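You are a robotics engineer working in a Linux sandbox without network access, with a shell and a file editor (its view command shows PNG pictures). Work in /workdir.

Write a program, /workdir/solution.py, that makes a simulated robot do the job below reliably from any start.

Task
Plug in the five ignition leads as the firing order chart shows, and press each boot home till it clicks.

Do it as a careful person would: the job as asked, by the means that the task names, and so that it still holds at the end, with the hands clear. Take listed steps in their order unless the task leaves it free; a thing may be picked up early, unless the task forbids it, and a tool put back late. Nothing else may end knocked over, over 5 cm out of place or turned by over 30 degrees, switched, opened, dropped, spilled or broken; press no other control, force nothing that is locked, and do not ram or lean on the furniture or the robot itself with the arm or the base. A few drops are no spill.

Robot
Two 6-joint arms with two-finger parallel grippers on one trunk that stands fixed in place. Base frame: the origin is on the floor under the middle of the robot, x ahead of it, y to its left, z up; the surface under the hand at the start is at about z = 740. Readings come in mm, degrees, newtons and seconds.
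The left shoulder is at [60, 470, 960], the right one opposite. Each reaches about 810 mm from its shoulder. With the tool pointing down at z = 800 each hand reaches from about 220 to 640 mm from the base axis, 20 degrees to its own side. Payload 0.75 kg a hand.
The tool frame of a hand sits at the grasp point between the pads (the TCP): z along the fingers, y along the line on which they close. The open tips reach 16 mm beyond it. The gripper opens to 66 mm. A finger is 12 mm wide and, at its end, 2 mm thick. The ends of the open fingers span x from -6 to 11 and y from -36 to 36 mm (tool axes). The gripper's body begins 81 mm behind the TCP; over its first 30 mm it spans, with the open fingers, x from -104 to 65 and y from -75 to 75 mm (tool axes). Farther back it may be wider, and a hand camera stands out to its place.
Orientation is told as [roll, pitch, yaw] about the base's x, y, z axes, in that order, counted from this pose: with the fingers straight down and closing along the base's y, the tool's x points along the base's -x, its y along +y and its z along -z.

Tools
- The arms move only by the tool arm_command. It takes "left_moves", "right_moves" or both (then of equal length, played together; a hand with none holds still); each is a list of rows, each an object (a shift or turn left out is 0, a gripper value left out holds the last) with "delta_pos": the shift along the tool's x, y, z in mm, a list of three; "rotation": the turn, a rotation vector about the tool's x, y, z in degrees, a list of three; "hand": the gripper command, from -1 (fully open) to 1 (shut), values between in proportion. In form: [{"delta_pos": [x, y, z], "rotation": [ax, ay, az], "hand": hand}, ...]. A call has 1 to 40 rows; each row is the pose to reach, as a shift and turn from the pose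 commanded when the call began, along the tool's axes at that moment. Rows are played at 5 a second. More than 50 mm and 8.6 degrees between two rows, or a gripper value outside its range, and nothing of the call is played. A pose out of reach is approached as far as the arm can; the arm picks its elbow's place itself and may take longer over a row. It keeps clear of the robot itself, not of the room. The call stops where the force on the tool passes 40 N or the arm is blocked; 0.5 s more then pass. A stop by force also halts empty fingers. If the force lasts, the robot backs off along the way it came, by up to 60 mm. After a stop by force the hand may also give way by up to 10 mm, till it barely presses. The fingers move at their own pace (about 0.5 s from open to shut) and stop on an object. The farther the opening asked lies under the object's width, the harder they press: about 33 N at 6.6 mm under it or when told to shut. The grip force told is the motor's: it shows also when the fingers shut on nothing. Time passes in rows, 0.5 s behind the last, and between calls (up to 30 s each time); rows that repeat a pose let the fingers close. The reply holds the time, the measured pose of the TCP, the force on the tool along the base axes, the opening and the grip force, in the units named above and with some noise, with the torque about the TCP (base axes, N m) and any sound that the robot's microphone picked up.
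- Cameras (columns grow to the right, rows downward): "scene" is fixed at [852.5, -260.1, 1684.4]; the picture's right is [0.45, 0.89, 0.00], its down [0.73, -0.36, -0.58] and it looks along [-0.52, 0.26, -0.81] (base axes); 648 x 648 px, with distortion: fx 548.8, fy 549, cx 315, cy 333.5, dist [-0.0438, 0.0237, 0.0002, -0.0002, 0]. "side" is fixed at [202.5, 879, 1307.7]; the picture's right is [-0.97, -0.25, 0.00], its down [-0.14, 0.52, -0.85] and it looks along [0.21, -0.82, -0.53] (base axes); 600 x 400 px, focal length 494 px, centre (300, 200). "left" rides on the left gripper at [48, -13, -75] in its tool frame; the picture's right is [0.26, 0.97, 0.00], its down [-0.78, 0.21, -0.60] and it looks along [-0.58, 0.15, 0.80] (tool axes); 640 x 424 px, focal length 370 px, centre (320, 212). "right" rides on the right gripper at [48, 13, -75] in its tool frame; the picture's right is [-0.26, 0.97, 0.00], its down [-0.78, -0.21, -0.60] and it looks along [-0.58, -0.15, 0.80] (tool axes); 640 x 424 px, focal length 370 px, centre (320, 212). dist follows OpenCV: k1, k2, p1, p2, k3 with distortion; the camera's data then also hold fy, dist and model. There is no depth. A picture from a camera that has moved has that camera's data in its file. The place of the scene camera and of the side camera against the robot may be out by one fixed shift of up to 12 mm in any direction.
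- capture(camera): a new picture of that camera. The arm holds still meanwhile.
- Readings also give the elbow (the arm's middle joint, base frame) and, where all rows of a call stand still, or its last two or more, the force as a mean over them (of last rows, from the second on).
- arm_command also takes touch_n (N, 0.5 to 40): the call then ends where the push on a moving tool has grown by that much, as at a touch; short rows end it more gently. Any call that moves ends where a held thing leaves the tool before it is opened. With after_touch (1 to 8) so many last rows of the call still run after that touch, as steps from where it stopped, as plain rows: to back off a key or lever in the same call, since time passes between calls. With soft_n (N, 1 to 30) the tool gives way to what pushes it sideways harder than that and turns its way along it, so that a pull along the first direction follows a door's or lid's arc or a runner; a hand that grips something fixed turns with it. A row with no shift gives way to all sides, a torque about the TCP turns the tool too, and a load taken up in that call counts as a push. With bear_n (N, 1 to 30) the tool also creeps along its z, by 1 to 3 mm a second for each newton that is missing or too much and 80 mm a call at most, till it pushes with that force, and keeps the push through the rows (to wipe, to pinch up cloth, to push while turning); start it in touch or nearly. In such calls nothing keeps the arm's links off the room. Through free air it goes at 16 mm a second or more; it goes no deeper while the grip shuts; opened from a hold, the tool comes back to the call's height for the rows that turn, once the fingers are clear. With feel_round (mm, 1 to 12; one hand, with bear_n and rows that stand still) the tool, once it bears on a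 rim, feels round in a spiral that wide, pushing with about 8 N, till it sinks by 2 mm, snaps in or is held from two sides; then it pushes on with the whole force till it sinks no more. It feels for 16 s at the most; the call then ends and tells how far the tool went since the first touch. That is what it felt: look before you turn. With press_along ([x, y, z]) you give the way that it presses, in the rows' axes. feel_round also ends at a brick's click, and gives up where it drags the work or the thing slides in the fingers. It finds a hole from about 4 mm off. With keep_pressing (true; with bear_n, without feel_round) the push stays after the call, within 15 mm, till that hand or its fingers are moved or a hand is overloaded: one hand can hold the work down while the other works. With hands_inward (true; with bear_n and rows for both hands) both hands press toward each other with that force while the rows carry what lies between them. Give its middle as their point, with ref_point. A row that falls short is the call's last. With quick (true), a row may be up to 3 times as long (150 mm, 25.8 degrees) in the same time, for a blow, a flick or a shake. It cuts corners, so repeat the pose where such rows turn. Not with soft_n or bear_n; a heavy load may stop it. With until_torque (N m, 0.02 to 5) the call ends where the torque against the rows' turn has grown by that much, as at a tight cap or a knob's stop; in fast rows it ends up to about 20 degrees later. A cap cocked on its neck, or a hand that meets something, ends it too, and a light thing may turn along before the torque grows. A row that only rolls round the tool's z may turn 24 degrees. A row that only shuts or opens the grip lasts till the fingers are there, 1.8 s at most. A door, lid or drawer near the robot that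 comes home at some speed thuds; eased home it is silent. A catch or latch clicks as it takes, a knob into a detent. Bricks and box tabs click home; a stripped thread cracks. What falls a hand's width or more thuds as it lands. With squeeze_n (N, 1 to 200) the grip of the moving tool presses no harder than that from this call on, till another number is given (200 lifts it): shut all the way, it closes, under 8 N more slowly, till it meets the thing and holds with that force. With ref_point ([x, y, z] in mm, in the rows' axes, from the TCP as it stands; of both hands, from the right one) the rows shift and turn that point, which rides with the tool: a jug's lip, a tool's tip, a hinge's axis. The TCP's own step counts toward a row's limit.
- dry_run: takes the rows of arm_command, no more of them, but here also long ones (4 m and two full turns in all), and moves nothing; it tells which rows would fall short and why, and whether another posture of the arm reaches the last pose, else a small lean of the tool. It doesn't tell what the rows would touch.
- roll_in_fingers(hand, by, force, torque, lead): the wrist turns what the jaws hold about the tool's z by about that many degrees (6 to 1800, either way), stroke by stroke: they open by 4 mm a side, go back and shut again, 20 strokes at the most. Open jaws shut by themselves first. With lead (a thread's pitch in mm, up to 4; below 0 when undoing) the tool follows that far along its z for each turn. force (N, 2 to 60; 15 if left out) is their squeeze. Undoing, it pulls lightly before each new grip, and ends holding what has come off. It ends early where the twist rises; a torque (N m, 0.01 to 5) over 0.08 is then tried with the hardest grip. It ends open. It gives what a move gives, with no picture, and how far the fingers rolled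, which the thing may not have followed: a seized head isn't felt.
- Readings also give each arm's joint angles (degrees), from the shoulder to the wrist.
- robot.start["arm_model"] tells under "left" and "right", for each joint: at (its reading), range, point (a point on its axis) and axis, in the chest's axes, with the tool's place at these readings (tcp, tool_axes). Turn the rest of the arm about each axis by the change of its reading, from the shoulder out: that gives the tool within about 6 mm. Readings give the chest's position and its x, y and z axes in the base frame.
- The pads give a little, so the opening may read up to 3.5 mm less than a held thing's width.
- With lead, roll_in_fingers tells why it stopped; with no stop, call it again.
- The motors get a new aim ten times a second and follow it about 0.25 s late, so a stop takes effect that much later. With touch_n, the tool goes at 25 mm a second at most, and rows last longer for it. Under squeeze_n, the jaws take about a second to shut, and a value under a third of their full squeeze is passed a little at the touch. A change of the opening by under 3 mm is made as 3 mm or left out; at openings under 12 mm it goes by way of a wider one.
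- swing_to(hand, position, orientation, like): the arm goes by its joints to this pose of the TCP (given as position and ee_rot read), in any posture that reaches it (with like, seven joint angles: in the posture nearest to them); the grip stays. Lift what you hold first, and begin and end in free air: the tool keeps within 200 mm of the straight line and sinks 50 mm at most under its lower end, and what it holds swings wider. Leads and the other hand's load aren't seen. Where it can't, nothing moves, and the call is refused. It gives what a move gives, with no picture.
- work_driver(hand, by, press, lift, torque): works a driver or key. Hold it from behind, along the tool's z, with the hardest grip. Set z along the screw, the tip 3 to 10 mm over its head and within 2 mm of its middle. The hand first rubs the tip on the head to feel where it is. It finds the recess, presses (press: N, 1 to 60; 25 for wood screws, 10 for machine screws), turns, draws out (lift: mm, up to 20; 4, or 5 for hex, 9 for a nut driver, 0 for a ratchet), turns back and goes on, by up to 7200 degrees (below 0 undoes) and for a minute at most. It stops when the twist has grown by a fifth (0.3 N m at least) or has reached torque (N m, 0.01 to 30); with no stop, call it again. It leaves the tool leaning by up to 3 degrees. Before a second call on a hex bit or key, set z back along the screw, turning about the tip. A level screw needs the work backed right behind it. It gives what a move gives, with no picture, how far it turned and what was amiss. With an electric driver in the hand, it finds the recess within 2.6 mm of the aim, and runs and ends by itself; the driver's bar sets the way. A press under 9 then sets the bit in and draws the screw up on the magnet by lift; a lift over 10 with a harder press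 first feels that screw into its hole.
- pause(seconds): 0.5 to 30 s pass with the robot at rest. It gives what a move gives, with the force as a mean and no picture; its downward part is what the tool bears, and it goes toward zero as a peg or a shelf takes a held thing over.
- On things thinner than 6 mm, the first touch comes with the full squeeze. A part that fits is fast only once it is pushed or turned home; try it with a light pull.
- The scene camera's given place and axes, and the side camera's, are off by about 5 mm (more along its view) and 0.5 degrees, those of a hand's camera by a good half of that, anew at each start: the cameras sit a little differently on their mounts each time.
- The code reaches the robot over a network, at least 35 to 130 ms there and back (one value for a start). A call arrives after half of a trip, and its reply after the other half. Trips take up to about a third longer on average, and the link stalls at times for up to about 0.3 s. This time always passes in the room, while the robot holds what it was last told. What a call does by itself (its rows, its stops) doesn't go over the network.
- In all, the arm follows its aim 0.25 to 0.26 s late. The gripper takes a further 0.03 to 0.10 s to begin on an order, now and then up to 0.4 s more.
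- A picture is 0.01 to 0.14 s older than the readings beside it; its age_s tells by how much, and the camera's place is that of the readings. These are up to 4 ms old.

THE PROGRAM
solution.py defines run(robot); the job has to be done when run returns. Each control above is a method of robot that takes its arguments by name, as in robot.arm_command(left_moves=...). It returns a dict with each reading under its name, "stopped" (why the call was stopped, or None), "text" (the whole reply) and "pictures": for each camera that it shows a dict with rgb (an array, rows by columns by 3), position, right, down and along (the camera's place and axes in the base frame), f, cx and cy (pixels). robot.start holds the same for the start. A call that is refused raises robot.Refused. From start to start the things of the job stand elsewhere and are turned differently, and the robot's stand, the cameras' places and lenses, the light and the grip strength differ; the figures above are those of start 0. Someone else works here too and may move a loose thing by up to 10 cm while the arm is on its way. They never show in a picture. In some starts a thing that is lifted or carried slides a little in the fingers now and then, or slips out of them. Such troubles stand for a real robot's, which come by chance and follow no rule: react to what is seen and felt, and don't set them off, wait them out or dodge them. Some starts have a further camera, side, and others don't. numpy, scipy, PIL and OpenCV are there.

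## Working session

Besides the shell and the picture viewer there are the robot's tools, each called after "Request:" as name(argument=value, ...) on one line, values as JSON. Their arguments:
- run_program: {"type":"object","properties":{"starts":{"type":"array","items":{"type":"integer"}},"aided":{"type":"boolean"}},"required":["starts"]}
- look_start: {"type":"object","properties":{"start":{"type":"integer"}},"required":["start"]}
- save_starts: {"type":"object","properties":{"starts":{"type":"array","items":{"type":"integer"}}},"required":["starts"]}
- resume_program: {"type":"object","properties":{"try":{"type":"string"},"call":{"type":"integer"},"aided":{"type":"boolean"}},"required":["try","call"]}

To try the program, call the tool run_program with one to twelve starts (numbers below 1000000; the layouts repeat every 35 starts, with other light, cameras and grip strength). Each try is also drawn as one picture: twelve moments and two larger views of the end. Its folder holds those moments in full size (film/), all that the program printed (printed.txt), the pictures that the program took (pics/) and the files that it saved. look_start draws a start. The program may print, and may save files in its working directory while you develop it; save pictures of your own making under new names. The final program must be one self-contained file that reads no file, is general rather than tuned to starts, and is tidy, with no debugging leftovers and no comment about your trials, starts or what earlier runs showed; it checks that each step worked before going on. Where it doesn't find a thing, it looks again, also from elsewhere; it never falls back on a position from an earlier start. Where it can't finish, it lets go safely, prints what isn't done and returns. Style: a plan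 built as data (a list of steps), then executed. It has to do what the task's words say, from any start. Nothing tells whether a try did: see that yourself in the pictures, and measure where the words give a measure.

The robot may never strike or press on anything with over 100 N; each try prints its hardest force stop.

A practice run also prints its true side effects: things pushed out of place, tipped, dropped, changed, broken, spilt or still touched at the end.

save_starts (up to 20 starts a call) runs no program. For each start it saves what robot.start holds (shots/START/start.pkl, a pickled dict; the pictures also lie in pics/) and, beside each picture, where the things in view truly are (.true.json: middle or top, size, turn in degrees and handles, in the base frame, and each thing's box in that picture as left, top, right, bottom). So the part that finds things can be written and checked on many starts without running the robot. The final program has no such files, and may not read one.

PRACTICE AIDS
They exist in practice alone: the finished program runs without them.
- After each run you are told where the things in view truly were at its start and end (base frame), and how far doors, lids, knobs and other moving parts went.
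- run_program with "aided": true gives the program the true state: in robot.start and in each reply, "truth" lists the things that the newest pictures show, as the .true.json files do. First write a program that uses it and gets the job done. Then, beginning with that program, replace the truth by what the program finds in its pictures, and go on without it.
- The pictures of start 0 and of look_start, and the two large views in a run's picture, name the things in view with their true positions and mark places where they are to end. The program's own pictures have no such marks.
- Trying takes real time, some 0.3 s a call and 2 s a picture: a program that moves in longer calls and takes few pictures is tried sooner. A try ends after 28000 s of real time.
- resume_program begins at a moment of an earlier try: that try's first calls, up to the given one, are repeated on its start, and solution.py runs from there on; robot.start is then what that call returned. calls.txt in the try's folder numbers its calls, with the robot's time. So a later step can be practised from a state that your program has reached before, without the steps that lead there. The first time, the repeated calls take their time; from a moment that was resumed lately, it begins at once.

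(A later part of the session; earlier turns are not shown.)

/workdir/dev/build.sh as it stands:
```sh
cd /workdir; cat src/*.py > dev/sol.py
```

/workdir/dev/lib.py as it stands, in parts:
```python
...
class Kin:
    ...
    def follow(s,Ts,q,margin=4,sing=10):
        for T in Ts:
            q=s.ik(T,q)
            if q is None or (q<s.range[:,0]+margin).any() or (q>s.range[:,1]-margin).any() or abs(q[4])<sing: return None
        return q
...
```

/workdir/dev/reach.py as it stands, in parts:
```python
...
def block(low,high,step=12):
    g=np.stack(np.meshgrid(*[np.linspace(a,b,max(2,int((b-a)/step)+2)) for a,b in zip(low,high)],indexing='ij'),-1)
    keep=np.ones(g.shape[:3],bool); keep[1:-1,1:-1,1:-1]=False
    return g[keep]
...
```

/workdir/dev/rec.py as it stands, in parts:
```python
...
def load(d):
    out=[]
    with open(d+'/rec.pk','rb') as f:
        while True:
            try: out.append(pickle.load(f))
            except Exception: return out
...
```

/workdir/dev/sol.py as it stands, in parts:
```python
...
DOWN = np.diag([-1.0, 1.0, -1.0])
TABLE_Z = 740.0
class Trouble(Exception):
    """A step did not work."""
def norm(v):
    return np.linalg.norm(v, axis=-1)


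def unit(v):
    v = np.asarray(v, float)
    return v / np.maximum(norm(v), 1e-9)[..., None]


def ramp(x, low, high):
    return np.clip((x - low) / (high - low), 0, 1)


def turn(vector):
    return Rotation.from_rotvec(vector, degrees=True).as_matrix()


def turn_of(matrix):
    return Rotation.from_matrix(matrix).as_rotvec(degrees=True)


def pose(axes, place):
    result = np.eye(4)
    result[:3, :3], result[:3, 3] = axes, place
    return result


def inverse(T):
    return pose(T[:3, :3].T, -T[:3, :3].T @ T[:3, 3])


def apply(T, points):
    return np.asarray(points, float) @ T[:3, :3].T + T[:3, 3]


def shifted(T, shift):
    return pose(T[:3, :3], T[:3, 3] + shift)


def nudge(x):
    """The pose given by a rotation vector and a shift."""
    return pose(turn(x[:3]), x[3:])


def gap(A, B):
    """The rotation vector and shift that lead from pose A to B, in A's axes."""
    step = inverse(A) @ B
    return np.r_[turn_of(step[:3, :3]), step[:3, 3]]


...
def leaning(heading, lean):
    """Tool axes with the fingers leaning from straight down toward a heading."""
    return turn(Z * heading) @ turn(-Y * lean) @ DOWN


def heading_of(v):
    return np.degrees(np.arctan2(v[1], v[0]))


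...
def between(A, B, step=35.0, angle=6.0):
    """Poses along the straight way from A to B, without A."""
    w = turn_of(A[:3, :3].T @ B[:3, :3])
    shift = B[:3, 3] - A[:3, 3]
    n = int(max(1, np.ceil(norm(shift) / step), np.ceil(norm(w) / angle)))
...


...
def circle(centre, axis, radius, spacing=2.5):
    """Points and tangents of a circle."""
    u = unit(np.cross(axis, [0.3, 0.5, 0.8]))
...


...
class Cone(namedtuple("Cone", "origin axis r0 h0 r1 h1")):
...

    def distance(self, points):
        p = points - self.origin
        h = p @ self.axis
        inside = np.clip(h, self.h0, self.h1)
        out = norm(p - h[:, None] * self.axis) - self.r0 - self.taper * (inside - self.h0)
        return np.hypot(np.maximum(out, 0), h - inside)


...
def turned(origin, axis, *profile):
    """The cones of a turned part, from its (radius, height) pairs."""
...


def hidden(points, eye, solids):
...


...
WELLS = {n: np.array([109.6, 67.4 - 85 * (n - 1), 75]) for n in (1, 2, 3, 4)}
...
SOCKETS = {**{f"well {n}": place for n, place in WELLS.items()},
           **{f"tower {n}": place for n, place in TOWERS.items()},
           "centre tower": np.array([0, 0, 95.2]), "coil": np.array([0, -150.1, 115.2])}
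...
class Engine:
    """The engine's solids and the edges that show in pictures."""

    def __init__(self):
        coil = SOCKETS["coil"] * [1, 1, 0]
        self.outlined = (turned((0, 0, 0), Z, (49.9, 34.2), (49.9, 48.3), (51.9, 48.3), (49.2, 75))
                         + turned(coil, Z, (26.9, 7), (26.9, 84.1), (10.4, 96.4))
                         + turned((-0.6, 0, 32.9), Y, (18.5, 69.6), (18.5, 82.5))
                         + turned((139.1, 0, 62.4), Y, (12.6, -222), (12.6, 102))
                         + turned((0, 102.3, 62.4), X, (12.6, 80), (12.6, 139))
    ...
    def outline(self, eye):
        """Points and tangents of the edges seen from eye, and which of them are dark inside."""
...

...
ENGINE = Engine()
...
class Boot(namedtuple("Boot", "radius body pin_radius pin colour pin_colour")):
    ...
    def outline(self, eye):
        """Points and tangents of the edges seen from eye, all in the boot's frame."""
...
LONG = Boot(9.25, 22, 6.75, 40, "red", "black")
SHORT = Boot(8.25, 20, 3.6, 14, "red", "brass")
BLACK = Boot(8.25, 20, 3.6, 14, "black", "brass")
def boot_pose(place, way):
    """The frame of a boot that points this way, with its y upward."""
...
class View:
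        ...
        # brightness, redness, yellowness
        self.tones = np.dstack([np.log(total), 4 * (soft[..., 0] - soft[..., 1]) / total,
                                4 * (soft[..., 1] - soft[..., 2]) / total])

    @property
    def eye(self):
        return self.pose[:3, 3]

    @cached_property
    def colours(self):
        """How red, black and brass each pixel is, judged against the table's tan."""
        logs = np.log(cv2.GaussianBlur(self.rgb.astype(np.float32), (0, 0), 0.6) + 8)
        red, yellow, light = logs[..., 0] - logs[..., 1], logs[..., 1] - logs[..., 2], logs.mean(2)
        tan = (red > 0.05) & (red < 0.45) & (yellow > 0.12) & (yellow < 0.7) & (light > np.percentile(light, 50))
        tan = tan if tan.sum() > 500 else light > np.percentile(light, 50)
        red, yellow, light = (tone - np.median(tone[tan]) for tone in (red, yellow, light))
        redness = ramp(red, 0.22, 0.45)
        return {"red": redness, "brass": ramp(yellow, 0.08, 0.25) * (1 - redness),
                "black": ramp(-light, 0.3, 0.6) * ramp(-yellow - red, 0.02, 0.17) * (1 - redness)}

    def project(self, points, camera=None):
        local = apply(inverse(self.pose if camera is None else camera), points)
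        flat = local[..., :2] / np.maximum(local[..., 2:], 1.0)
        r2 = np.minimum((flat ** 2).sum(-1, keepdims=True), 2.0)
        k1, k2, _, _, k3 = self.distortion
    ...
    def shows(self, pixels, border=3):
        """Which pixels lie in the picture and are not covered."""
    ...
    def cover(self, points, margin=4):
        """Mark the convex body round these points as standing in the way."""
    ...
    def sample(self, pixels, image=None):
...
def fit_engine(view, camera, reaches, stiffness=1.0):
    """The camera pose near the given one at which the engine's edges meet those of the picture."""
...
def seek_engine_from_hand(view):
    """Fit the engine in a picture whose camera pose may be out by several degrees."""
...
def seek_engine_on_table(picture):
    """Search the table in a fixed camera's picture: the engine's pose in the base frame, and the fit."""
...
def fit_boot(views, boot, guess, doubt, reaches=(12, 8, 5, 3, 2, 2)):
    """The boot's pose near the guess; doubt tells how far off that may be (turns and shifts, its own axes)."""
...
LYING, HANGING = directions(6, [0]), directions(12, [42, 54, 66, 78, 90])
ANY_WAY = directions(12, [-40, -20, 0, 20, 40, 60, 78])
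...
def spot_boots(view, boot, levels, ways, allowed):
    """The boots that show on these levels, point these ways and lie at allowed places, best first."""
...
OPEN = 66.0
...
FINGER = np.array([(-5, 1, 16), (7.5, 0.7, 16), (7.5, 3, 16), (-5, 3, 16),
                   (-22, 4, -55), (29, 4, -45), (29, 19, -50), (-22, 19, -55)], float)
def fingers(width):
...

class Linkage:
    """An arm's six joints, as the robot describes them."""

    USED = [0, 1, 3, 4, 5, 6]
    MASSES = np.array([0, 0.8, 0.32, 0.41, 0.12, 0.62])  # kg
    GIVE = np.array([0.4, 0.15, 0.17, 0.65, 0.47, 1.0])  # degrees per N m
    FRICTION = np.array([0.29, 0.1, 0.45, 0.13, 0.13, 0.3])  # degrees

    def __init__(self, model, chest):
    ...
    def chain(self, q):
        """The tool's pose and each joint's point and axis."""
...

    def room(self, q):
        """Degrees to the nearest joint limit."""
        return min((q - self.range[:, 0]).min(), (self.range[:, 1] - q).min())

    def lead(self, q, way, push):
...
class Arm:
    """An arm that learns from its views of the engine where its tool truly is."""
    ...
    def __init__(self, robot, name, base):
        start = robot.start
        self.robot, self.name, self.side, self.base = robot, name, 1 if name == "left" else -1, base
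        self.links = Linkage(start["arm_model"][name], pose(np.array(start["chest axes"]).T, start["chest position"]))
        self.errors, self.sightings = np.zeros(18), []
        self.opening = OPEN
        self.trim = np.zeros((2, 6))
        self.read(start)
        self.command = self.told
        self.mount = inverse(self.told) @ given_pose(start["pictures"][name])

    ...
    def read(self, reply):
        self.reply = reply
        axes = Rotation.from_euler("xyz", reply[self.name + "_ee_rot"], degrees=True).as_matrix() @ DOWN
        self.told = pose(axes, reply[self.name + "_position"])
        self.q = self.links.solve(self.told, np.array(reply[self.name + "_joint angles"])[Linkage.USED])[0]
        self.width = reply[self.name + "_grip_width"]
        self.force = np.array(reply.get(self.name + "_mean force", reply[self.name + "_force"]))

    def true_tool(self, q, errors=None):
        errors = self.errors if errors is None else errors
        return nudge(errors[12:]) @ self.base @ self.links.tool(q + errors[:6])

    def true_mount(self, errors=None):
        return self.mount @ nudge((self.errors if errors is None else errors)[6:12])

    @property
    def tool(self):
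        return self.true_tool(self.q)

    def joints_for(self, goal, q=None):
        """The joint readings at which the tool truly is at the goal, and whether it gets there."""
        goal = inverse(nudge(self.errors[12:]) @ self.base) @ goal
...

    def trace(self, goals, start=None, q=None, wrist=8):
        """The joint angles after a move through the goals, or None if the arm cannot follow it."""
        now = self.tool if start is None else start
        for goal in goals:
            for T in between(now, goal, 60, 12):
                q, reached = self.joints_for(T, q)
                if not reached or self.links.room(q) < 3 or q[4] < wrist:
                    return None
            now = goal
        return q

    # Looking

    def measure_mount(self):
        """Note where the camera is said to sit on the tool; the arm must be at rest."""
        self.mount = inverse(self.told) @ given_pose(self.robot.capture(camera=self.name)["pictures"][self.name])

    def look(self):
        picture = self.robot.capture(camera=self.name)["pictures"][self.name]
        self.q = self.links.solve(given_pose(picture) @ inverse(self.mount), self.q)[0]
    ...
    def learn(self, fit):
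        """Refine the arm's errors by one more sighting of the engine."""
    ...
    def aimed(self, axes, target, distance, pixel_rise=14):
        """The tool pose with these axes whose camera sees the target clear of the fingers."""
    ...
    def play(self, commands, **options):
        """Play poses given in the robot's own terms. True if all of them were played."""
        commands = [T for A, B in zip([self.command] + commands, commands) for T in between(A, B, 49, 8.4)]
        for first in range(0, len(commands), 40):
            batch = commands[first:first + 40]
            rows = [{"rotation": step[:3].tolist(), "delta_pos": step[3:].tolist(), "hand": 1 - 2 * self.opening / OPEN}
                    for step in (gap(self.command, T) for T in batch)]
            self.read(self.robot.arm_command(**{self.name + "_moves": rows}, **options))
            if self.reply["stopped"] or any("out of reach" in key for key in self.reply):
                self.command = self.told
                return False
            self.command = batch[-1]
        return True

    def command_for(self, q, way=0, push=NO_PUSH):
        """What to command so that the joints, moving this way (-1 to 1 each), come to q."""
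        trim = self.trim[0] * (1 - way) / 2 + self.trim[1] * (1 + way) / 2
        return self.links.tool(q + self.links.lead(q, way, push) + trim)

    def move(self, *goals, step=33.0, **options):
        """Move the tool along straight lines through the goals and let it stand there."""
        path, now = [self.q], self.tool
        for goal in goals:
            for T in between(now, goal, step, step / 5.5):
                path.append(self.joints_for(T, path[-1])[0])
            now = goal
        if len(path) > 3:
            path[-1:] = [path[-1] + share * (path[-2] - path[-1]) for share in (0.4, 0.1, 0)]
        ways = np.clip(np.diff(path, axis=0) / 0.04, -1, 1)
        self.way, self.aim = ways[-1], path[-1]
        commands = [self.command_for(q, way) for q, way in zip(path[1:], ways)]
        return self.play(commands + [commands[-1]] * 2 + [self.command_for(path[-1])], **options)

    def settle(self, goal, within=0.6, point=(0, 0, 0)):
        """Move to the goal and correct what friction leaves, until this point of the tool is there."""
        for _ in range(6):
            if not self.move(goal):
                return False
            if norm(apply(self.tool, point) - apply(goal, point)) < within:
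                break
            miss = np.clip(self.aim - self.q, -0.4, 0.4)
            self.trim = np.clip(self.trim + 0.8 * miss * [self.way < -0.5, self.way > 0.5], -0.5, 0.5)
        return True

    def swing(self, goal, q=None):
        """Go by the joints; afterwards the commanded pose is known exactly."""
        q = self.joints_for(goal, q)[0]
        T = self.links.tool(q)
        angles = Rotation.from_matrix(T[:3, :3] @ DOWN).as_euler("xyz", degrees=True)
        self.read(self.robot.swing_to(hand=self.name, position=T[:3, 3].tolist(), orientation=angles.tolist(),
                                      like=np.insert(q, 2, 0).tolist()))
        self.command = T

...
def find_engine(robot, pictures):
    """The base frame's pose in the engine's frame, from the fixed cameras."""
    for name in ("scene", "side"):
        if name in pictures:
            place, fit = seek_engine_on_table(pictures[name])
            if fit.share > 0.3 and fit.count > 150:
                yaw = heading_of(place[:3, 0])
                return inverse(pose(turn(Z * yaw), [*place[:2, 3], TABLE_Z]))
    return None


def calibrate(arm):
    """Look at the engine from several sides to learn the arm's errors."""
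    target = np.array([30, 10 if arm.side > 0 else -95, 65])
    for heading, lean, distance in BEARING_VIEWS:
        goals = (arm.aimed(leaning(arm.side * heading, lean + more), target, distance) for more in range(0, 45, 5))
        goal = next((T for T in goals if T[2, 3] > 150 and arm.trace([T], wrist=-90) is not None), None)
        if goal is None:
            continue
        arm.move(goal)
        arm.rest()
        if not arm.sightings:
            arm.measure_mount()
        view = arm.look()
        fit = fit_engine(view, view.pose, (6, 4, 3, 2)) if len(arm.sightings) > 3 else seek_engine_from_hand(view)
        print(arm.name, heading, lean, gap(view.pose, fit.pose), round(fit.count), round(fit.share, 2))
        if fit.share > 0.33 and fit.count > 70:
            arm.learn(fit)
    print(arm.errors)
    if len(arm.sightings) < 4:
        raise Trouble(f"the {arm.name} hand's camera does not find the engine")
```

```bash
cd /workdir; python3 - <<'E'
s=open('src/b_shapes.py').read()
s=s.replace('''    def distance(self, points):
        return np.min([solid.distance(points) for solid in self.solids], axis=0)
''','''    @cached_property
    def distances(self):
        grid = np.moveaxis(np.mgrid[-120:220:4, -320:200:4, 0:184:4], 0, -1)
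        return np.min([solid.distance(grid.reshape(-1, 3).astype(np.float32)) for solid in self.solids],
                      axis=0).reshape(grid.shape[:3])

    def distance(self, points):
        return ndimage.map_coordinates(self.distances, (points - [-120, -320, 0]).T / 4, order=1, mode="nearest")
''')
s+='''

def standing(place, heading=0):
    """The frame of a boot that points down, as taken by a hand with this heading."""
    return pose(turn(Z * heading) @ np.c_[-Y, -X, -Z], place)


def seated_solids(boot, socket):
    """A plugged boot and the stiff start of its cable."""
    return turned(SOCKETS[socket], Z, (boot.radius, 0), (boot.radius, boot.body), (boot.NECK, boot.body + boot.TAPER),
                  (1, boot.body + 35))


def arch(a, b, length):
    """Points along a cable of this length that rises from both of its ends."""
    t = np.linspace(0, np.pi, 24)[:, None]
    return (a + b) / 2 + (a - b) / 2 * np.cos(t) + Z * np.sin(t) * max(30, length - 0.65 * norm(a - b)) / 2
'''
open('src/b_shapes.py','w').write(s)

s=open('src/d_arm.py').read()
s=s.replace('''class Linkage:''','''def block(low, high, spacing=13):
    """Points on the faces of a box."""
    grid = np.stack(np.meshgrid(*[np.linspace(a, b, int((b - a) / spacing) + 2) for a, b in zip(low, high)],
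                                indexing="ij"), -1)
    face = np.ones(grid.shape[:3], bool)
    face[1:-1, 1:-1, 1:-1] = False
    return grid[face]


@lru_cache(None)
def hand_points(width, side):
    """Points on a hand in its tool frame: fingers, rail, camera, bracket and motor."""
    rings = [finger[:4] * (1 - t) + finger[4:] * t for finger in fingers(width) for t in np.linspace(0, 1.35, 13)]
    rail = 42 + max(width, 20) / 2
    return np.concatenate(rings + [(ring + np.roll(ring, 1, 0)) / 2 for ring in rings] + [
        block((-32, -rail, -111), (32, rail, -81)), block((37, -13 * side - 12, -95), (65, -13 * side + 12, -72)),
        block((-101, -22, -120), (-55, 22, -90)), block((-32, -32, -200), (32, 32, -111), 25)])


def hold_for(angle, bite):
    """A boot's frame in the tool's, held at this angle to the fingers and this far in from their corner."""
    along, out = turn(Y * angle) @ Z, turn(Y * angle) @ -X
    return pose(np.c_[-Y, -out, along], (FINGER[0] @ out - bite) * out + 19.5 * along)


def squared_hold(hold):
    """The same hold, with the boot's frame rolled to lie square to the fingers."""
    up = unit(np.cross(hold[:3, 2], -Y))
    return pose(np.c_[np.cross(up, hold[:3, 2]), up, hold[:3, 2]], hold[:3, 3])


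class Linkage:''')
s=s.replace('''    def room(self, q):
        """Degrees to the nearest joint limit."""
        return min((q - self.range[:, 0]).min(), (self.range[:, 1] - q).min())
''','''    def ease(self, q):
        """Degrees to spare before a joint limit, the stretched elbow or the straight wrist."""
        return min((q - self.range[:, 0]).min() - 2, (self.range[:, 1] - q).min() - 2, q[2] - 24, q[4] - 9)
''')
s=s.replace('''        self.opening = OPEN
''','''        self.opening, self.boot, self.hold, self.other = OPEN, None, None, None
''')
s=s.replace('''        self.command = self.told
        self.mount''','''        self.command, self.in_step = self.told, False
        self.mount''')
s=s.replace('''reply[self.name + "_force"]))
''','''reply[self.name + "_force"]))

    def call(self, control, **arguments):
        """Use one of the robot's controls and note whether both hands still hold what they held."""
        reply = getattr(self.robot, control)(**arguments)
        for arm in (self, self.other):
            arm.read(reply)
        if reply["stopped"] or any("out of reach" in key for key in reply):
            self.command, self.in_step = self.command_for(self.q), False
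        for arm in (self, self.other):
            if arm.boot and arm.width < 2:
                arm.boot = None
                raise Trouble(f"the boot slipped out of the {arm.name} hand")
        return reply
''')
a=s.index('    def trace('); b=s.index('    # Looking')
s=s[:a]+'''    def follow(self, goals, start=None, q=None, step=40):
        """The joint angles along straight moves through the goals; the last is None if the arm cannot follow."""
        now = self.tool if start is None else start
        for goal in goals:
            for T in between(now, goal, step, step / 4):
                q, reached = self.joints_for(T, q)
                if not reached or self.links.ease(q) < min(0, self.links.ease(self.q) - 1):
                    yield None
                    return
                yield q
            now = goal

    def posture(self, goal):
        """The joint angles at a goal that is come to with the fingers down, or None."""
        shoulder = apply(self.base, self.links.points[1])
        out = (goal[:3, 3] - shoulder) * [1, 1, 0]
        start = pose(leaning(heading_of(out), 0), shoulder + 380 * unit(out))
        q = self.joints_for(start, np.array([-self.side * heading_of(out), 10, 85, 0, 85, 0]))[0]
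        for T in between(start, goal, 150, 15):
            q, reached = self.joints_for(T, q)
        return q if reached and self.links.ease(q) > 0 else None

    def points(self, q, width=None):
        """Points on the hand and the links."""
        T, joints, _ = self.links.chain(q + self.errors[:6])
        ends = joints[[1, 2, 4]]
        spines = [a + np.linspace(0, 1.1, 10)[:, None] * (b - a) for a, b in zip(ends, ends[1:])]
        links = [(spine[:, None] + circle(np.zeros(3), unit(spine[1] - spine[0]), 42, 50)[0]).reshape(-1, 3)
                 for spine in spines]
        hand = apply(T, hand_points(2 * round((self.width if width is None else width) / 2), self.side))
        return apply(nudge(self.errors[12:]) @ self.base, np.concatenate([hand] + links))

'''+s[b:]
s=s.replace('''        """Play poses given in the robot's own terms. True if all of them were played."""''','''        """Play poses given in the robot's own terms."""''')
a=s.index('            self.read(self.robot.arm_command('); b=s.index('    def command_for')
s=s[:a]+'''            self.command = batch[-1]
            reply = self.call("arm_command", **{self.name + "_moves": rows}, **options)
            if self.command is not batch[-1]:
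                raise Trouble(f"the {self.name} arm was stopped: {reply['stopped'] or 'out of reach'}")

    def may_reach(self, *goals):
        """Whether the robot itself finds nothing against these poses."""
        commands = [self.command_for(self.posture(goal)) for goal in goals]
        reply = self.robot.dry_run(**{self.name + "_moves": self.rows(commands)})
        return not any("short" in key for key in reply)

    def rows(self, commands):
        return [{"rotation": step[:3].tolist(), "delta_pos": step[3:].tolist(), "hand": 1 - 2 * self.opening / OPEN}
                for step in (gap(self.command, T) for T in commands)]

'''+s[b:]
s=s.replace('''            rows = [{"rotation": step[:3].tolist(), "delta_pos": step[3:].tolist(), "hand": 1 - 2 * self.opening / OPEN}
                    for step in (gap(self.command, T) for T in batch)]
            self.command = batch[-1]
''','''            rows, self.command = self.rows(batch), batch[-1]
''')
s=s.replace('        return self.play(commands + [commands[-1]] * 2','        self.play(commands + [commands[-1]] * 2')
s=s.replace('''            if not self.move(goal):
                return False
''','''            self.move(goal)
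''').replace('''-0.5, 0.5)
        return True
''','''-0.5, 0.5)
''')
a=s.index('    def swing('); 
s=s[:a]+'''    def swing(self, q):
        """Go by the joints; afterwards the commanded pose is known exactly."""
        self.command, self.in_step = self.command_for(q), True
        angles = Rotation.from_matrix(self.command[:3, :3] @ DOWN).as_euler("xyz", degrees=True)
        self.call("swing_to", hand=self.name, position=self.command[:3, 3].tolist(), orientation=angles.tolist(),
                  like=np.insert(q, 2, 0).tolist())

    def grip(self, opening):
        self.opening, self.boot = opening, None
        self.play([self.command] * 5)

    def rest(self, seconds=0.5):
        self.call("pause", seconds=seconds)
'''
open('src/d_arm.py','w').write(s)
E
cat > src/e_room.py <<'E'
# --------------------------------------------------------------- finding ways

Lead = namedtuple("Lead", "name boots sockets length")
LEADS = [Lead(f"red lead {n}", (LONG, SHORT), (f"well {n}", f"tower {n}"), 430) for n in WELLS]
LEADS.append(Lead("black lead", (BLACK, BLACK), ("centre tower", "coil"), 275))

# One end of a lead: the hand that plugs it in, with what heading and at what angle to the fingers.
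End = namedtuple("End", "boot socket arm heading angle")
RELEASE = 28  # the opening with which a hand leaves a plugged boot
BITE = 7.5


def cable_of(lead):
    return arch(*(SOCKETS[socket] - boot.tail for boot, socket in zip(lead.boots, lead.sockets)), lead.length)


def least_distance(solids, points):
    return min((solid.distance(points).min() for solid in solids), default=np.inf)


def furniture_distance(points, floor=0.0):
    """How near the points come to the engine, the table and the chart that leans back behind the engine."""
    behind = points[np.abs(points[:, 1] + 80) < 330]
    chart = 0.9 * (155 + 0.5 * behind[:, 2] - behind[:, 0]).min(initial=np.inf) if len(behind) else np.inf
    return min(ENGINE.distance(points).min(), points[:, 2].min() - floor, chart)


def socket_poses(end, hold):
    """The tool's poses short of the socket, over it and with the boot home."""
    home = standing(SOCKETS[end.socket], end.heading) @ inverse(hold)
    back = turn(Z * end.heading) @ -X
    return (shifted(home, Z * (end.boot.pin + 45) + 60 * back), shifted(home, Z * (end.boot.pin + 12)), home,
            shifted(home, Z * 20 + 55 * back))


class Way:
    """One way for a hand to plug in an end, rated by how much it has to spare (1 is plenty, 0 nothing)."""

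    def __init__(self, end, hold):
        self.end, self.spare, self.rooms = end, -1, {}
        arm, poses = end.arm, socket_poses(end, hold)
        q = arm.posture(poses[0])
        path = [q] if q is None else [q, *arm.follow(poses[1:], poses[0], q)]
        if path[-1] is None:
            return
        hands = np.concatenate([arm.points(q, RELEASE) for q in path])
        pins = [apply(arm.true_tool(q) @ hold, end.boot.tip + Z * 4)[None] for q in path[:3]]
        points = np.concatenate([hands[norm(hands - SOCKETS[end.socket]) > 26], *pins])
        self.points = points[(norm(points[:, :2] - [50, -60]) < 240) & (points[:, 2] < 340)]
        self.spare = min(min(arm.links.ease(q) for q in path) / 14, (furniture_distance(points) - 2) / 9, 1)

    def rating(self, leads):
        """The rating once these leads are in."""
        for lead in leads:
            if lead.name not in self.rooms and self.spare > 0:
                solids = [solid for end in zip(lead.boots, lead.sockets) for solid in seated_solids(*end)]
                self.rooms[lead.name] = ((least_distance(solids, self.points) - 2) / 10,
                                         cKDTree(cable_of(lead)).query(self.points)[0].min())
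        rooms = [self.rooms[lead.name] for lead in leads if self.spare > 0]
        crowding = sum(0.1 * (1 - ramp(cable, 5, 40)) for _, cable in rooms)
        spare = min([self.spare] + [boots for boots, _ in rooms])
        return spare * (1 - crowding) if spare > 0 else spare


def headings_for(arm):
    return -arm.side * np.arange(-30, 121, 7.5)


def best_way(ways, leads):
    return max(ways, key=lambda way: way.rating(leads))


def arrange(arms, leads, done):
    """The order of the leads and the ways of plugging them in that leave the most to spare."""
    ways = {}
    for lead, k, arm in product(leads, (0, 1), arms):
        boot, socket = lead.boots[k], lead.sockets[k]
        every = [Way(End(boot, socket, arm, heading, angle), hold_for(angle, BITE))
                 for heading in headings_for(arm) for angle in ((49, 52) if boot == LONG else (55, 60))]
        ways[socket, arm] = [way for way in every if way.spare > 0] or every[:1]

    @lru_cache(None)
    def best_pair(lead, before):
        pairs = [[best_way(ways[choice], done + list(before)) for choice in zip(lead.sockets, hands)]
                 for hands in (arms, arms[::-1])]
        costs = [sum(1 / max(way.rating(done + list(before)), 1e-3) for way in pair) for pair in pairs]
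        return min(costs), [way.end for way in pairs[np.argmin(costs)]]

    def steps(order):
        return [best_pair(lead, frozenset(order[:k])) for k, lead in enumerate(order)]

    order = min(permutations(leads), key=lambda order: sum(cost for cost, _ in steps(order)))
    return [(lead, ends) for lead, (_, ends) in zip(order, steps(order))]


class Room:
    """What stands in one arm's way just now."""

    def __init__(self, arm, solids, cables=(), tether=None):
        self.arm, self.solids, self.tether = arm, solids, tether
        self.other = cKDTree(arm.other.points(arm.other.q))
        self.cables = cKDTree(np.concatenate(cables)) if len(cables) else None

    def margins(self, q):
        """Millimetres to spare to fixed things, to the other arm and in a cable that both hands hold."""
        arm, points = self.arm, self.arm.points(q)
        slack = np.inf
        if arm.boot:
            boot = arm.true_tool(q) @ arm.hold
            points = np.r_[points, apply(boot, [arm.boot.tip, arm.boot.tip / 2])]
            if arm.other.boot:
                tails = [apply(T, b.tail - 30 * Z)
                         for T, b in ((boot, arm.boot), (arm.other.tool @ arm.other.hold, arm.other.boot))]
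                slack = self.tether - 85 - norm(np.subtract(*tails))
        fixed = min(furniture_distance(points), least_distance(self.solids, points[points[:, 2] < 220]) if
                    (points[:, 2] < 220).any() else np.inf)
        crowding = 0 if self.cables is None else 1 - ramp(self.cables.query(points, distance_upper_bound=40)[0].min(), 5, 35)
        return np.array([fixed - 20, self.other.query(points, distance_upper_bound=80)[0].min() - 45, slack]), crowding

    def cost(self, goals, least, limit=np.inf):
        """The cost of moving through the goals; infinite if a margin falls under the least allowed."""
        total, before = 0, self.arm.q
        for q in self.arm.follow(goals):
            if q is None:
                return np.inf
            margins, crowding = self.margins(q)
            total, before = total + 10 + 0.3 * np.abs(q - before).max() + 40 * crowding, q
            if (margins < least).any() or total > limit:
                return np.inf
        return total

    def route(self, goal, tries=120):
        """Poses that lead to the goal through free air, or None."""
        arm, start, q = self.arm, self.arm.tool, self.arm.posture(goal)
        if q is None:
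            return None
        at_goal = self.margins(q)[0]
        if (at_goal < [-18, -20, -25]).any():
            return None
        least = np.minimum(np.minimum(self.margins(arm.q)[0], at_goal) - [3, 3, 10], 0)
        random, best, lowest, found = np.random.default_rng(1), None, np.inf, 0
        headings = [heading_of(T[:3, 1] @ turn(Z * 90)) for T in (start, goal)]
        for k in range(tries):
            vias = []
            for t in ([], [0.1, 0.9], [0.5])[k and 1 + k % 2]:
                spread = min(k / 30, 1.5)
                place = start[:3, 3] * (1 - t) + goal[:3, 3] * t + random.normal(0, 50 * spread, 3)
                axes = start[:3, :3] @ turn(t * turn_of(start[:3, :3].T @ goal[:3, :3]))
                if k % 4 < 2:
                    axes = leaning(np.interp(t, (0, 1), headings) + random.normal(0, 15 * spread), random.uniform(0, 35))
                vias.append(pose(axes, place + Z * random.uniform(0, 160)))
            cost = self.cost(vias + [goal], least, lowest)
            if cost < lowest:
                best, lowest, found = vias + [goal], cost, found or k + 1
            if best and (k > found + 25 or lowest < 16 * len(between(start, goal, 40, 10))):
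                break
        return best
E
rm src/e_setup.py; cat > src/f_job.py <<'E'
# -------------------------------------------------------------------- the job

# heading (toward the arm's own side), lean, camera distance
BEARING_VIEWS = ((-45, 5, 290), (-100, 5, 250), (-90, 40, 260), (-45, 30, 215), (5, 45, 235), (25, 5, 230),
                 (-30, -25, 220))
# Where the cameras look for loose boots: beside the engine, in front of it, then farther out.
SEARCH = {"left": [(-50, 210), (-50, 340), (-130, 60), (-50, 460), (-140, 270), (110, 280), (110, 420), (0, -30)],
          "right": [(-50, -330), (-50, -460), (-130, -160), (-50, -580), (-140, -390), (110, -400), (110, -540),
                    (0, -130)]}
MEETING = np.array([-115, -60, 190])  # where a hanging boot is taken by the second hand
HANG = np.array([98, 45, -235])  # about where that boot hangs: ahead of, left of and above the first hand


def find_engine(pictures):
    """The base frame's pose in the engine's frame, from the fixed cameras."""
    for name in ("scene", "side"):
        if name in pictures:
            place, fit = seek_engine_on_table(pictures[name])
            if fit.share > 0.3 and fit.count > 150:
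                return inverse(pose(turn(Z * heading_of(place[:3, 0])), [*place[:2, 3], TABLE_Z]))
    return None


def middle(sighting):
    return apply(sighting.pose, -10 * Z)


def free_flanks(view, boot, frame):
    """How far from a lying boot's axis there is nothing but table, on its narrower side."""
    offsets = np.arange(boot.radius + 2, 25)
    points = np.array([[[side * u, 0, h] for side in (1, -1) for h in range(-22, 0, 3)] for u in offsets])
    pixels = view.project(apply(frame, points))
    taken = (view.sample(pixels, view.colours["red"]) > 0.5) & view.shows(pixels)
    return offsets[np.argmax(np.r_[taken.sum(1)[:-1] > 1, True])]


class Job:
    def __init__(self, robot):
        self.robot, self.arms, self.done, self.seated, self.lead = robot, [], [], {}, None

    # Getting about

    @property
    def solids(self):
        return [solid for socket, end in self.seated.items() for solid in seated_solids(end.boot, socket)]

    def room(self, arm, cables=()):
        return Room(arm, self.solids, [cable_of(lead) for lead in self.done] + list(cables),
                    self.lead and self.lead.length)

    def go(self, arm, goals, cables=(), then=()):
        """Go through free air to the first of the goals that can be reached, and on through further poses."""
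        room = self.room(arm, cables)
        for goal in goals:
            route = room.route(goal)
            if route:
                arm.move(*route, *then)
                if not arm.in_step and not then:
                    arm.swing(arm.aim)
                return goal
        raise Trouble(f"the {arm.name} arm finds no free way")

    def park(self, arm):
        self.go(arm, [pose(DOWN, apply(arm.base, arm.links.points[1]) + [270, -40 * arm.side, up]) for up in (70, 120)])

    def find_bearings(self):
        base = find_engine(self.robot.start["pictures"])
        if base is None:
            raise Trouble("the engine is not to be seen")
        self.arms = [Arm(self.robot, name, base) for name in ("left", "right")]
        self.arms[0].other, self.arms[1].other = self.arms[::-1]
        for arm in self.arms:
            arm.swing(arm.posture(pose(DOWN, apply(base, arm.links.points[1]) + [270, -40 * arm.side, 70])))

    def calibrate(self, arm):
        """Look at the engine from several sides to learn the arm's errors."""
        target = np.array([30, 10 if arm.side > 0 else -95, 65])
        for heading, lean, distance in BEARING_VIEWS:
            goals = (arm.aimed(leaning(arm.side * heading, lean + more), target, distance) for more in range(0, 45, 5))
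            route = next(filter(None, (self.room(arm).route(goal, 12) for goal in goals if goal[2, 3] > 150)), None)
            if route:
                arm.move(*route)
                arm.rest()
                if not arm.sightings:
                    arm.measure_mount()
                view = arm.look()
                fit = fit_engine(view, view.pose, (6, 4, 3, 2)) if len(arm.sightings) > 3 else seek_engine_from_hand(view)
                note(arm.name, heading, lean, gap(view.pose, fit.pose), round(fit.count), round(fit.share, 2))
                if fit.share > 0.33 and fit.count > 70:
                    arm.learn(fit)
        self.park(arm)
        if len(arm.sightings) < 4:
            raise Trouble(f"the {arm.name} hand's camera does not find the engine")

    # Picking a lead up

    def spot(self, view, boot, levels, ways, near=None, within=np.inf):
        """Loose boots in a picture."""
        def allowed(points):
            close = norm(points - near) < within if near is not None else True
            return close & ~hidden(points + 2 * Z, view.eye, ENGINE.solids + self.solids)

        return spot_boots(view, boot, levels, ways, allowed)

    def survey(self, arm, target):
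        """Look down on a part of the table."""
        out = heading_of(np.subtract(target, apply(arm.base, arm.links.points[1])[:2]))
        arm.opening = OPEN
        self.go(arm, (arm.aimed(leaning(out * share, lean), [*target, 5], distance, 10)
                      for distance in (380, 450) for lean in (-10, 0, 10, 25) for share in (0.3, 1)))
        return arm.look()

    def grasps(self, end, frame, opening):
        """The hold and tool pose of each way to take a boot that lies on something, likeliest first."""
        arm, floor = end.arm, min(0, apply(frame, -10 * Z)[2] - end.boot.radius)
        room = self.room(arm)
        choices = product((0, 3, 7, 12, 20, 30, 40), (0, 8, -8, 16, -16, 30, -30, 50, -50, 75, -75))
        for more, roll in sorted(choices, key=lambda c: c[0] + 0.5 * abs(c[1])):
            for bite in (BITE, 6.5, 5, 3.5):
                hold = hold_for(end.angle + more, bite)
                tool = frame @ nudge([0, 0, roll, 0, 0, 0]) @ inverse(hold)
                hand = apply(tool, hand_points(2 * round(opening / 2), arm.side))
                far = hand[norm(hand - tool[:3, 3]) > 45]
                if furniture_distance(hand, floor) > 0.8 and min(furniture_distance(far, floor),
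                                                                 least_distance(self.solids, hand)) > 6:
                    away = tool[:3, :3] @ hold[:3, 1]
                    above = shifted(tool, 75 * away)
                    q = arm.posture(above)
                    if q is not None and [*arm.follow([tool], above, q)][-1] is not None \
                            and room.margins(q)[0].min() > -15 and arm.may_reach(above, tool):
                        yield hold, tool, away
                    break

    def pick(self, end, sighting):
        """Pick a lead up by this boot."""
        arm, boot, frame, opening = end.arm, end.boot, sighting.pose, 34
        arm.opening, views = opening, []
        for height in (75, 28):
            hold, tool, away = next(self.grasps(end, frame, opening), (None,) * 3)
            if hold is None:
                raise Trouble("there is no room to take the boot")
            if views:
                arm.opening = opening
                arm.settle(shifted(tool, height * away), 1.5)
            else:
                self.go(arm, [shifted(tool, height * away)])
            view = arm.look()
            views.append(view)
            place = apply(frame, -10 * Z)
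            found = self.spot(view, boot, place[2] + np.arange(-12, 13, 6), ANY_WAY, place, 30)
            if not found:
                raise Trouble("the boot is no longer where it was")
            fit = fit_boot([view], boot, min(found, key=lambda f: norm(middle(f) - place)).pose, [5, 10, 1, 8, 5, 8])
            note("pick", height, gap(frame, fit.pose), fit.share, [f.score for f in found], free_flanks(view, boot, fit.pose))
            frame = boot_pose(fit.pose[:3, 3], fit.pose[:3, 2])
            if len(views) == 1:
                opening = np.clip(2 * free_flanks(view, boot, frame) - 7, 2 * boot.radius + 6, 34)
        hold, tool, away = next(self.grasps(end, frame, opening), (hold, frame @ inverse(hold), away))
        note("grasp", hold, opening)
        arm.settle(tool, 1.2)
        self.close(end, hold)
        arm.move(shifted(arm.tool, 60 * away))
        self.measure_hold(arm)

    def close(self, end, hold):
        arm = end.arm
        arm.grip(0)
        note("width", arm.width)
        if not 2 * end.boot.radius - 4.5 < arm.width < 2 * end.boot.radius + 1.5:
            raise Trouble(f"the {arm.name} hand did not close on the boot alone")
        arm.boot, arm.hold = end.boot, hold

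    def measure_hold(self, arm):
        """See how the boot sits in the fingers; gives the picture."""
        view = arm.look()
        fit = fit_boot([view], arm.boot, arm.tool @ arm.hold, [5, 2, 1, 1, 2.5, 4])
        note("hold", gap(arm.tool @ arm.hold, fit.pose), fit.share, fit.count)
        arm.hold = squared_hold(inverse(arm.tool) @ fit.pose)
        return view

    # Taking the other end

    def present(self, arm):
        """Hold the lead up so that its other boot hangs at the meeting place."""
        lifted = (pose(leaning(heading_of(arm.tool[:3, 1]) - 90, lean), [*arm.tool[:2, 3], 400]) for lean in (0, 15, 30))
        if arm.tool[2, 3] < 300:
            self.go(arm, lifted)
        self.go(arm, (pose(leaning(heading, lean), MEETING - turn(Z * heading) @ HANG)
                      for lean in (0, 10) for heading in (-90 * arm.side, -65 * arm.side)))
        arm.rest(1)

    def take(self, end):
        """Take the boot that hangs from the other hand."""
        arm, boot = end.arm, end.boot
        top = apply(arm.other.tool @ arm.other.hold, arm.other.boot.tail - 60 * Z)
        place, within, sighting = MEETING, 140, None
        arm.opening = 50
        for heading, distance in ((70, 270), (100, 170), (45, 270), (110, 300), (70, 170)):
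            cable = np.linspace(place, top, 12)
            self.go(arm, (arm.aimed(leaning(-arm.side * heading, lean), place, distance) for lean in (25, 35, 15, 45)),
                    [cable])
            view = arm.look()
            found = self.spot(view, boot, place[2] + np.linspace(-within, within, 25), HANGING, place, within)
            note("hang", [(f.score, middle(f), f.pose[:3, 2]) for f in found])
            if found and sighting:
                break
            sighting = found[0] if found else None
            place, within = (middle(sighting), 50) if found else (MEETING, 140)
        else:
            raise Trouble("the hanging boot is not to be seen")
        frame = fit_boot([view], boot, found[0].pose, [10, 10, 1, 8, 8, 8]).pose
        hold = hold_for(end.angle, BITE + 1.5)
        cable = np.linspace(apply(frame, boot.tail), top, 12)
        room, options = self.room(arm), []
        for roll in range(0, 360, 10):
            tool = frame @ nudge([0, 0, roll, 0, 0, 0]) @ inverse(hold)
            before = shifted(tool, 45 * tool[:3, :3] @ hold[:3, 1])
            q = arm.posture(before)
            path = [q] if q is None else [q, *arm.follow([tool], before, q)]
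            if path[-1] is not None:
                margins, crowding = room.margins(path[-1])
                spare = min(min(arm.links.ease(q) for q in path) / 25, margins[:2].min() / 30 + 0.5, 1)
                turning = np.abs(path[-1] - arm.q).max()
                options.append((spare - 0.3 * crowding - turning / 500, roll, before))
        options.sort(key=lambda option: -option[0])
        note("options", [(round(o[0], 2), o[1]) for o in options[:5]])
        before = self.go(arm, [option[2] for option in options[:6]], [cable, apply(frame, [boot.tip, boot.tail / 2])])
        roll = next(option[1] for option in options if option[2] is before)
        frame = frame @ nudge([0, 0, roll, 0, 0, 0])
        for back in (20, 0):
            fit = fit_boot([arm.look()], boot, frame, [4, 4, 1, 4, 4, 4])
            note("take", back, gap(frame, fit.pose), fit.share, fit.count)
            if fit.share > 0.4:
                frame = fit.pose
            arm.settle(shifted(frame @ inverse(hold), back * frame[:3, 1]), 1.5)
        arm.look()
        self.close(end, hold)
        self.measure_hold(arm)

    # Plugging in

    def approach(self, end):
        """Bring a held boot near its socket; gives the end with the heading that suits the hold."""
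        arm = end.arm
        ways = [Way(end._replace(heading=heading), arm.hold) for heading in headings_for(arm)]
        ways = sorted((way for way in ways if way.rating(self.done) > 0), key=lambda way: -way.rating(self.done))[:3]
        note("ways", end.socket, [(w.end.heading, round(w.rating(self.done), 2)) for w in ways])
        goals = [socket_poses(way.end, arm.hold)[0] for way in ways]
        goal = self.go(arm, goals)
        return next(way.end for way, T in zip(ways, goals) if T is goal)

    def plug(self, end, offset=np.zeros(3)):
        arm, boot, socket = end.arm, end.boot, SOCKETS[end.socket]
        arm.settle(socket_poses(end, arm.hold)[1], 1.5)
        view = self.measure_hold(arm)
        frame = arm.tool @ arm.hold
        view.cover(apply(frame, boot.outline(apply(inverse(frame), view.eye))[0]), 3)
        fit = fit_engine(view, view.pose, (8, 5, 3, 2, 2))
        fix, tip = fit.pose @ inverse(view.pose), apply(arm.hold, boot.tip)
        note("engine", gap(view.pose, fit.pose), fit.count, fit.share, apply(fix @ arm.tool, tip) - apply(arm.tool, tip))
        home = socket_poses(end, arm.hold)[2]

        def at(depth):
            return inverse(fix) @ shifted(home, offset + Z * (boot.pin - depth))

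        arm.settle(at(-4), 0.5, tip)
        way = np.sign(arm.joints_for(at(boot.pin))[0] - arm.q) * [0, 1, 1, 1, 1, 1]
        push, depth = 0, -4
        for _ in range(40):
            q = arm.joints_for(at(min(depth + 3, boot.pin + 1)))[0]
            arm.play([arm.command_for(q, way, (tip, home[:3, :3].T @ (-push * Z)))] * 3)
            before, depth = depth, socket[2] - apply(fix @ arm.tool, tip)[2]
            note(f"push {push}", apply(fix @ arm.tool, tip) - socket, turn_of(arm.tool[:3, :3] @ at(0)[:3, :3].T), arm.force,
                 arm.reply.get("heard"))
            if arm.reply.get("heard") or push >= 36:
                break
            push += 4 * (depth < before + 1)
        self.measure_hold(arm)
        arm.play([arm.command_for(arm.q)] * 3)
        self.seated[end.socket] = end

    def leave(self, end):
        arm = end.arm
        arm.grip(RELEASE)
        arm.move(shifted(arm.tool, 55 * turn(Z * end.heading) @ -X + 20 * Z))
E
cat > src/z_dev.py <<'E'


def note(*words):
    print(*words)
E
sh dev/build.sh; cd dev; cat > t7.py <<'E'
from util import *
from sol import *
import time,sys
np.set_printoptions(suppress=True,precision=1,linewidth=220)
bases=pickle.load(open('bases.pk','rb'))
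for i in map(int,sys.argv[1:]):
    st=start(i)
    class Rb: start=st
    arms=[Arm(Rb,h,bases[i]) for h in('left','right')]; t0=time.time(); done=[]; out=[]
    for lead,ends in arrange(arms,LEADS,[]):
        out.append(' '.join(f"{e.arm.name[0].upper()}:{e.socket[0]+e.socket[-1]}/{e.heading:.0f}/{e.angle}={Way(e,hold_for(e.angle,BITE)).rating(done):.2f}" for e in ends)); done.append(lead)
    print(i,round(time.time()-t0),' | '.join(out),flush=True)
E
(python3 t7.py 0 3 20 5 & python3 t7.py 12 10 33 2; wait)
```

```text
12 13 R:w2/90/52=0.67 L:t2/-75/55=0.67 | R:w4/98/52=0.67 L:t4/-90/60=0.65 | R:w3/52/49=0.60 L:t3/-68/55=0.67 | L:cr/-38/60=0.54 R:cl/22/60=0.67 | L:w1/-60/52=0.67 R:t1/-22/60=0.63
0 13 L:w3/-30/52=0.67 R:t3/30/55=0.67 | R:w4/105/52=0.67 L:t4/30/55=0.66 | L:cr/-38/60=0.61 R:cl/38/60=0.67 | L:w2/-105/52=0.67 R:t2/45/60=0.65 | L:w1/-105/52=0.67 R:t1/8/60=0.61
3 11 R:w4/22/52=0.67 L:t4/-52/60=0.67 | L:cr/-52/60=0.65 R:cl/-8/60=0.67 | L:w1/-90/52=0.67 R:t1/52/55=0.25 | L:w2/-52/52=0.52 R:t2/38/60=0.64 | R:w3/60/49=0.13 L:t3/-75/60=0.59
10 12 R:w3/105/52=0.67 L:t3/-45/60=0.67 | R:w4/90/52=0.67 L:t4/15/60=0.65 | L:cr/-45/60=0.61 R:cl/15/55=0.67 | L:w2/-105/52=0.67 R:t2/45/60=0.65 | L:w1/-105/52=0.67 R:t1/-15/55=0.63
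20 13 R:w3/-15/52=0.67 L:t3/-98/60=0.67 | R:w4/105/52=0.67 L:t4/30/55=0.66 | L:cr/-38/60=0.61 R:cl/68/60=0.67 | L:w2/-105/52=0.67 R:t2/45/60=0.65 | L:w1/-90/52=0.67 R:t1/15/60=0.60
33 13 R:w3/105/52=0.67 L:t3/-68/60=0.67 | R:w4/90/52=0.67 L:t4/-0/60=0.65 | R:cr/45/60=0.61 L:cl/-45/60=0.67 | L:w2/-90/52=0.64 R:t2/38/55=0.65 | L:w1/-105/52=0.67 R:t1/-22/60=0.63
2 11 R:w3/90/52=0.67 L:t3/-60/60=0.67 | R:w4/98/52=0.67 L:t4/8/55=0.65 | R:cr/30/60=0.61 L:cl/-38/60=0.67 | L:w2/-75/52=0.61 R:t2/38/60=0.65 | L:w1/-90/52=0.67 R:t1/-8/60=0.62
5 12 R:w3/68/52=0.67 L:t3/8/60=0.67 | R:w4/105/52=0.67 L:t4/30/55=0.66 | R:cr/45/55=0.61 L:cl/-45/60=0.67 | L:w2/-105/52=0.67 R:t2/45/60=0.65 | L:w1/-82/52=0.67 R:t1/38/60=0.38
```

```bash
cd /workdir; python3 - <<'E'
s=open('src/e_room.py').read()
s=s.replace('''    return (shifted(home, Z * (end.boot.pin + 45) + 60 * back), shifted(home, Z * (end.boot.pin + 12)), home,
            shifted(home, Z * 20 + 55 * back))''','''    return (shifted(home, Z * (end.boot.pin + 40) + 40 * back), shifted(home, Z * (end.boot.pin + 12)), home,
            shifted(home, Z * 25 + 45 * back))''')
s=s.replace('''        pins = [apply(arm.true_tool(q) @ hold, end.boot.tip + Z * 4)[None] for q in path[:3]]
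        points = np.concatenate([hands[norm(hands - SOCKETS[end.socket]) > 26], *pins])
''','''        pins = np.linspace(*(apply(T @ hold, end.boot.tip) for T in poses[:2]), 5)
        points, self.hands = np.r_[hands[norm(hands - SOCKETS[end.socket]) > 26], pins], hands[::7]
''')
s=s.replace('''        self.spare = min(min(arm.links.ease(q) for q in path) / 14, (furniture_distance(points) - 2) / 9, 1)
''','''        self.parts = min(arm.links.ease(q) for q in path), furniture_distance(points)
        self.spare = min(min(arm.links.ease(q) for q in path) / 14, (furniture_distance(points) - 2) / 9, 1)
''')
a=s.index('def best_way('); b=s.index('def arrange(')
s=s[:a]+'''def ranked(ways, leads):
    """The ways that work once these leads are in, best first."""
    return sorted((way for way in ways if way.rating(leads) > 0), key=lambda way: -way.rating(leads))


'''+s[b:]
s=s.replace('''        every = [Way(''','''        ways[socket, arm] = ranked((Way(''').replace('''                 for heading in headings_for(arm) for angle in ((49, 52) if boot == LONG else (55, 60))]
        ways[socket, arm] = [way for way in every if way.spare > 0] or every[:1]
''','''                                    for heading in headings_for(arm) for angle in ANGLES[boot.pin]), [])

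    @lru_cache(None)
    def apart(a, b):
        return ramp(cKDTree(a.hands).query(b.hands, distance_upper_bound=90)[0].min(), 40, 80)
''')
a=s.index('        pairs = [[best_way'); b=s.index('    def steps(order)')
s=s[:a]+'''        leads, best = done + list(before), (np.inf, None)
        for hands in (arms, arms[::-1]):
            for pair in product(*(ranked(ways[choice], leads)[:6] for choice in zip(lead.sockets, hands))):
                cost = sum(1 / way.rating(leads) + 0.002 * abs(way.end.heading + 55 * way.end.arm.side) for way in pair)
                if cost < best[0] and apart(*pair) > 0 and cost / apart(*pair) < best[0]:
                    best = cost / apart(*pair), [way.end for way in pair]
        return best

'''+s[b:]
s=s.replace('''BITE = 7.5
''','''BITE = 7.5  # how far in from the fingers' corner a boot's axis lies
ANGLES = {LONG.pin: (49, 52), SHORT.pin: (55, 60)}  # between the fingers and a boot, by the length of its pin
''')
open('src/e_room.py','w').write(s)
s=open('src/f_job.py').read()
s=s.replace('''        ways = [Way(end._replace(heading=heading), arm.hold) for heading in headings_for(arm)]
        ways = sorted((way for way in ways if way.rating(self.done) > 0), key=lambda way: -way.rating(self.done))[:3]
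''','''        ways = [Way(end._replace(heading=end.heading + more), arm.hold) for more in (0, 4, -4, 8, -8, 16, -16, 30, -30)]
        ways = sorted(ranked(ways, self.done), key=lambda way: abs(way.end.heading - end.heading) / 60 - way.rating(self.done))[:3]
''').replace("55 * turn(Z * end.heading) @ -X + 20 * Z","45 * turn(Z * end.heading) @ -X + 25 * Z")
open('src/f_job.py','w').write(s)
s=open('dev/t7.py').read()
s=s.replace('''={Way(e,hold_for(e.angle,BITE)).rating(done):.2f}"''','''={Way(e,hold_for(e.angle,BITE)).rating(done):.2f}"+(str(np.round(Way(e,hold_for(e.angle,BITE)).parts)) if Way(e,hold_for(e.angle,BITE)).rating(done)<.6 else '')''')
open('dev/t7.py','w').write(s)
E
sh dev/build.sh; cd dev; (python3 t7.py 0 3 20 5 28 & python3 t7.py 12 10 33 2 30; wait)
```

```text
12 13 R:w2/75/49=0.83 L:t2/-22/55=1.00 | R:w4/52/49=0.83 L:t4/-75/55=0.93 | R:w3/52/49=0.71 L:t3/-75/55=1.00 | L:cr/-38/60=0.54[10. 12.] R:cl/-8/55=1.00 | L:w1/-60/49=0.83 R:t1/0/60=0.92
0 14 R:w3/68/49=0.83 L:t3/-60/60=1.00 | R:w4/60/49=0.83 L:t4/-30/60=0.93 | L:w2/-98/49=0.82 R:t2/15/55=1.00 | L:cr/-38/60=0.54[14. 12.] R:cl/-8/55=1.00 | L:w1/-60/49=0.83 R:t1/15/60=0.91
3 13 R:w3/52/49=0.46[6. 9.] L:t3/-52/55=1.00 | R:w4/60/49=0.83 L:t4/-15/55=0.96 | L:cr/-22/60=0.85 R:cl/8/60=1.00 | L:w1/-52/49=0.83 R:t1/52/55=0.25[ 4. 12.] | L:w2/-82/49=0.13[22.  9.] R:t2/38/60=0.95
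10 14 R:w3/68/49=0.83 L:t3/-30/55=1.00 | R:w4/75/49=0.83 L:t4/-30/60=0.93 | L:w2/-98/49=0.82 R:t2/-8/55=1.00 | L:cr/-45/60=0.69 R:cl/-8/55=1.00 | L:w1/-68/49=0.83 R:t1/8/60=0.91
20 13 R:w3/75/49=0.83 L:t3/-68/55=1.00 | R:w4/75/49=0.83 L:t4/-22/55=0.94 | L:w2/-98/49=0.82 R:t2/22/55=1.00 | L:cr/-38/60=0.54[11. 12.] R:cl/-8/55=1.00 | L:w1/-75/49=0.83 R:t1/22/60=0.87
33 13 R:w3/60/49=0.83 L:t3/-75/55=1.00 | R:w4/68/49=0.83 L:t4/-30/60=0.93 | L:w2/-82/49=0.77 R:t2/-15/55=1.00 | L:cr/-45/60=0.56[ 9. 12.] R:cl/-8/55=1.00 | L:w1/-68/49=0.83 R:t1/0/60=0.92
5 13 R:w3/68/49=0.83 L:t3/-52/55=1.00 | R:w4/68/49=0.83 L:t4/-22/55=0.94 | L:cr/-22/60=0.85 R:cl/8/55=1.00 | L:w2/-98/49=0.82 R:t2/38/55=0.97 | L:w1/-60/49=0.83 R:t1/38/60=0.38[ 6. 12.]
2 13 R:w2/75/49=0.83 L:t2/-8/55=1.00 | R:w4/52/49=0.83 L:t4/-75/55=0.93 | R:w3/8/49=0.73 L:t3/-68/55=1.00 | L:cr/-38/60=0.53[ 9. 12.] R:cl/-8/55=1.00 | L:w1/-60/49=0.83 R:t1/15/60=0.91
28 12 R:w3/60/52=0.68 L:t3/-52/55=1.00 | R:w4/60/49=0.83 L:t4/-15/55=0.96 | L:cr/-22/60=0.85 R:cl/8/60=1.00 | L:w2/-98/49=0.82 R:t2/38/55=0.97 | L:w1/-52/49=0.83 R:t1/38/60=0.25[ 4. 12.]
30 12 R:w3/68/49=0.83 L:t3/-52/60=1.00 | R:w4/60/49=0.83 L:t4/-22/55=0.94 | L:w2/-98/49=0.82 R:t2/30/55=1.00 | L:cr/-52/60=0.54[ 9. 12.] R:cl/-8/55=1.00 | L:w1/-60/49=0.83 R:t1/30/60=0.70
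```

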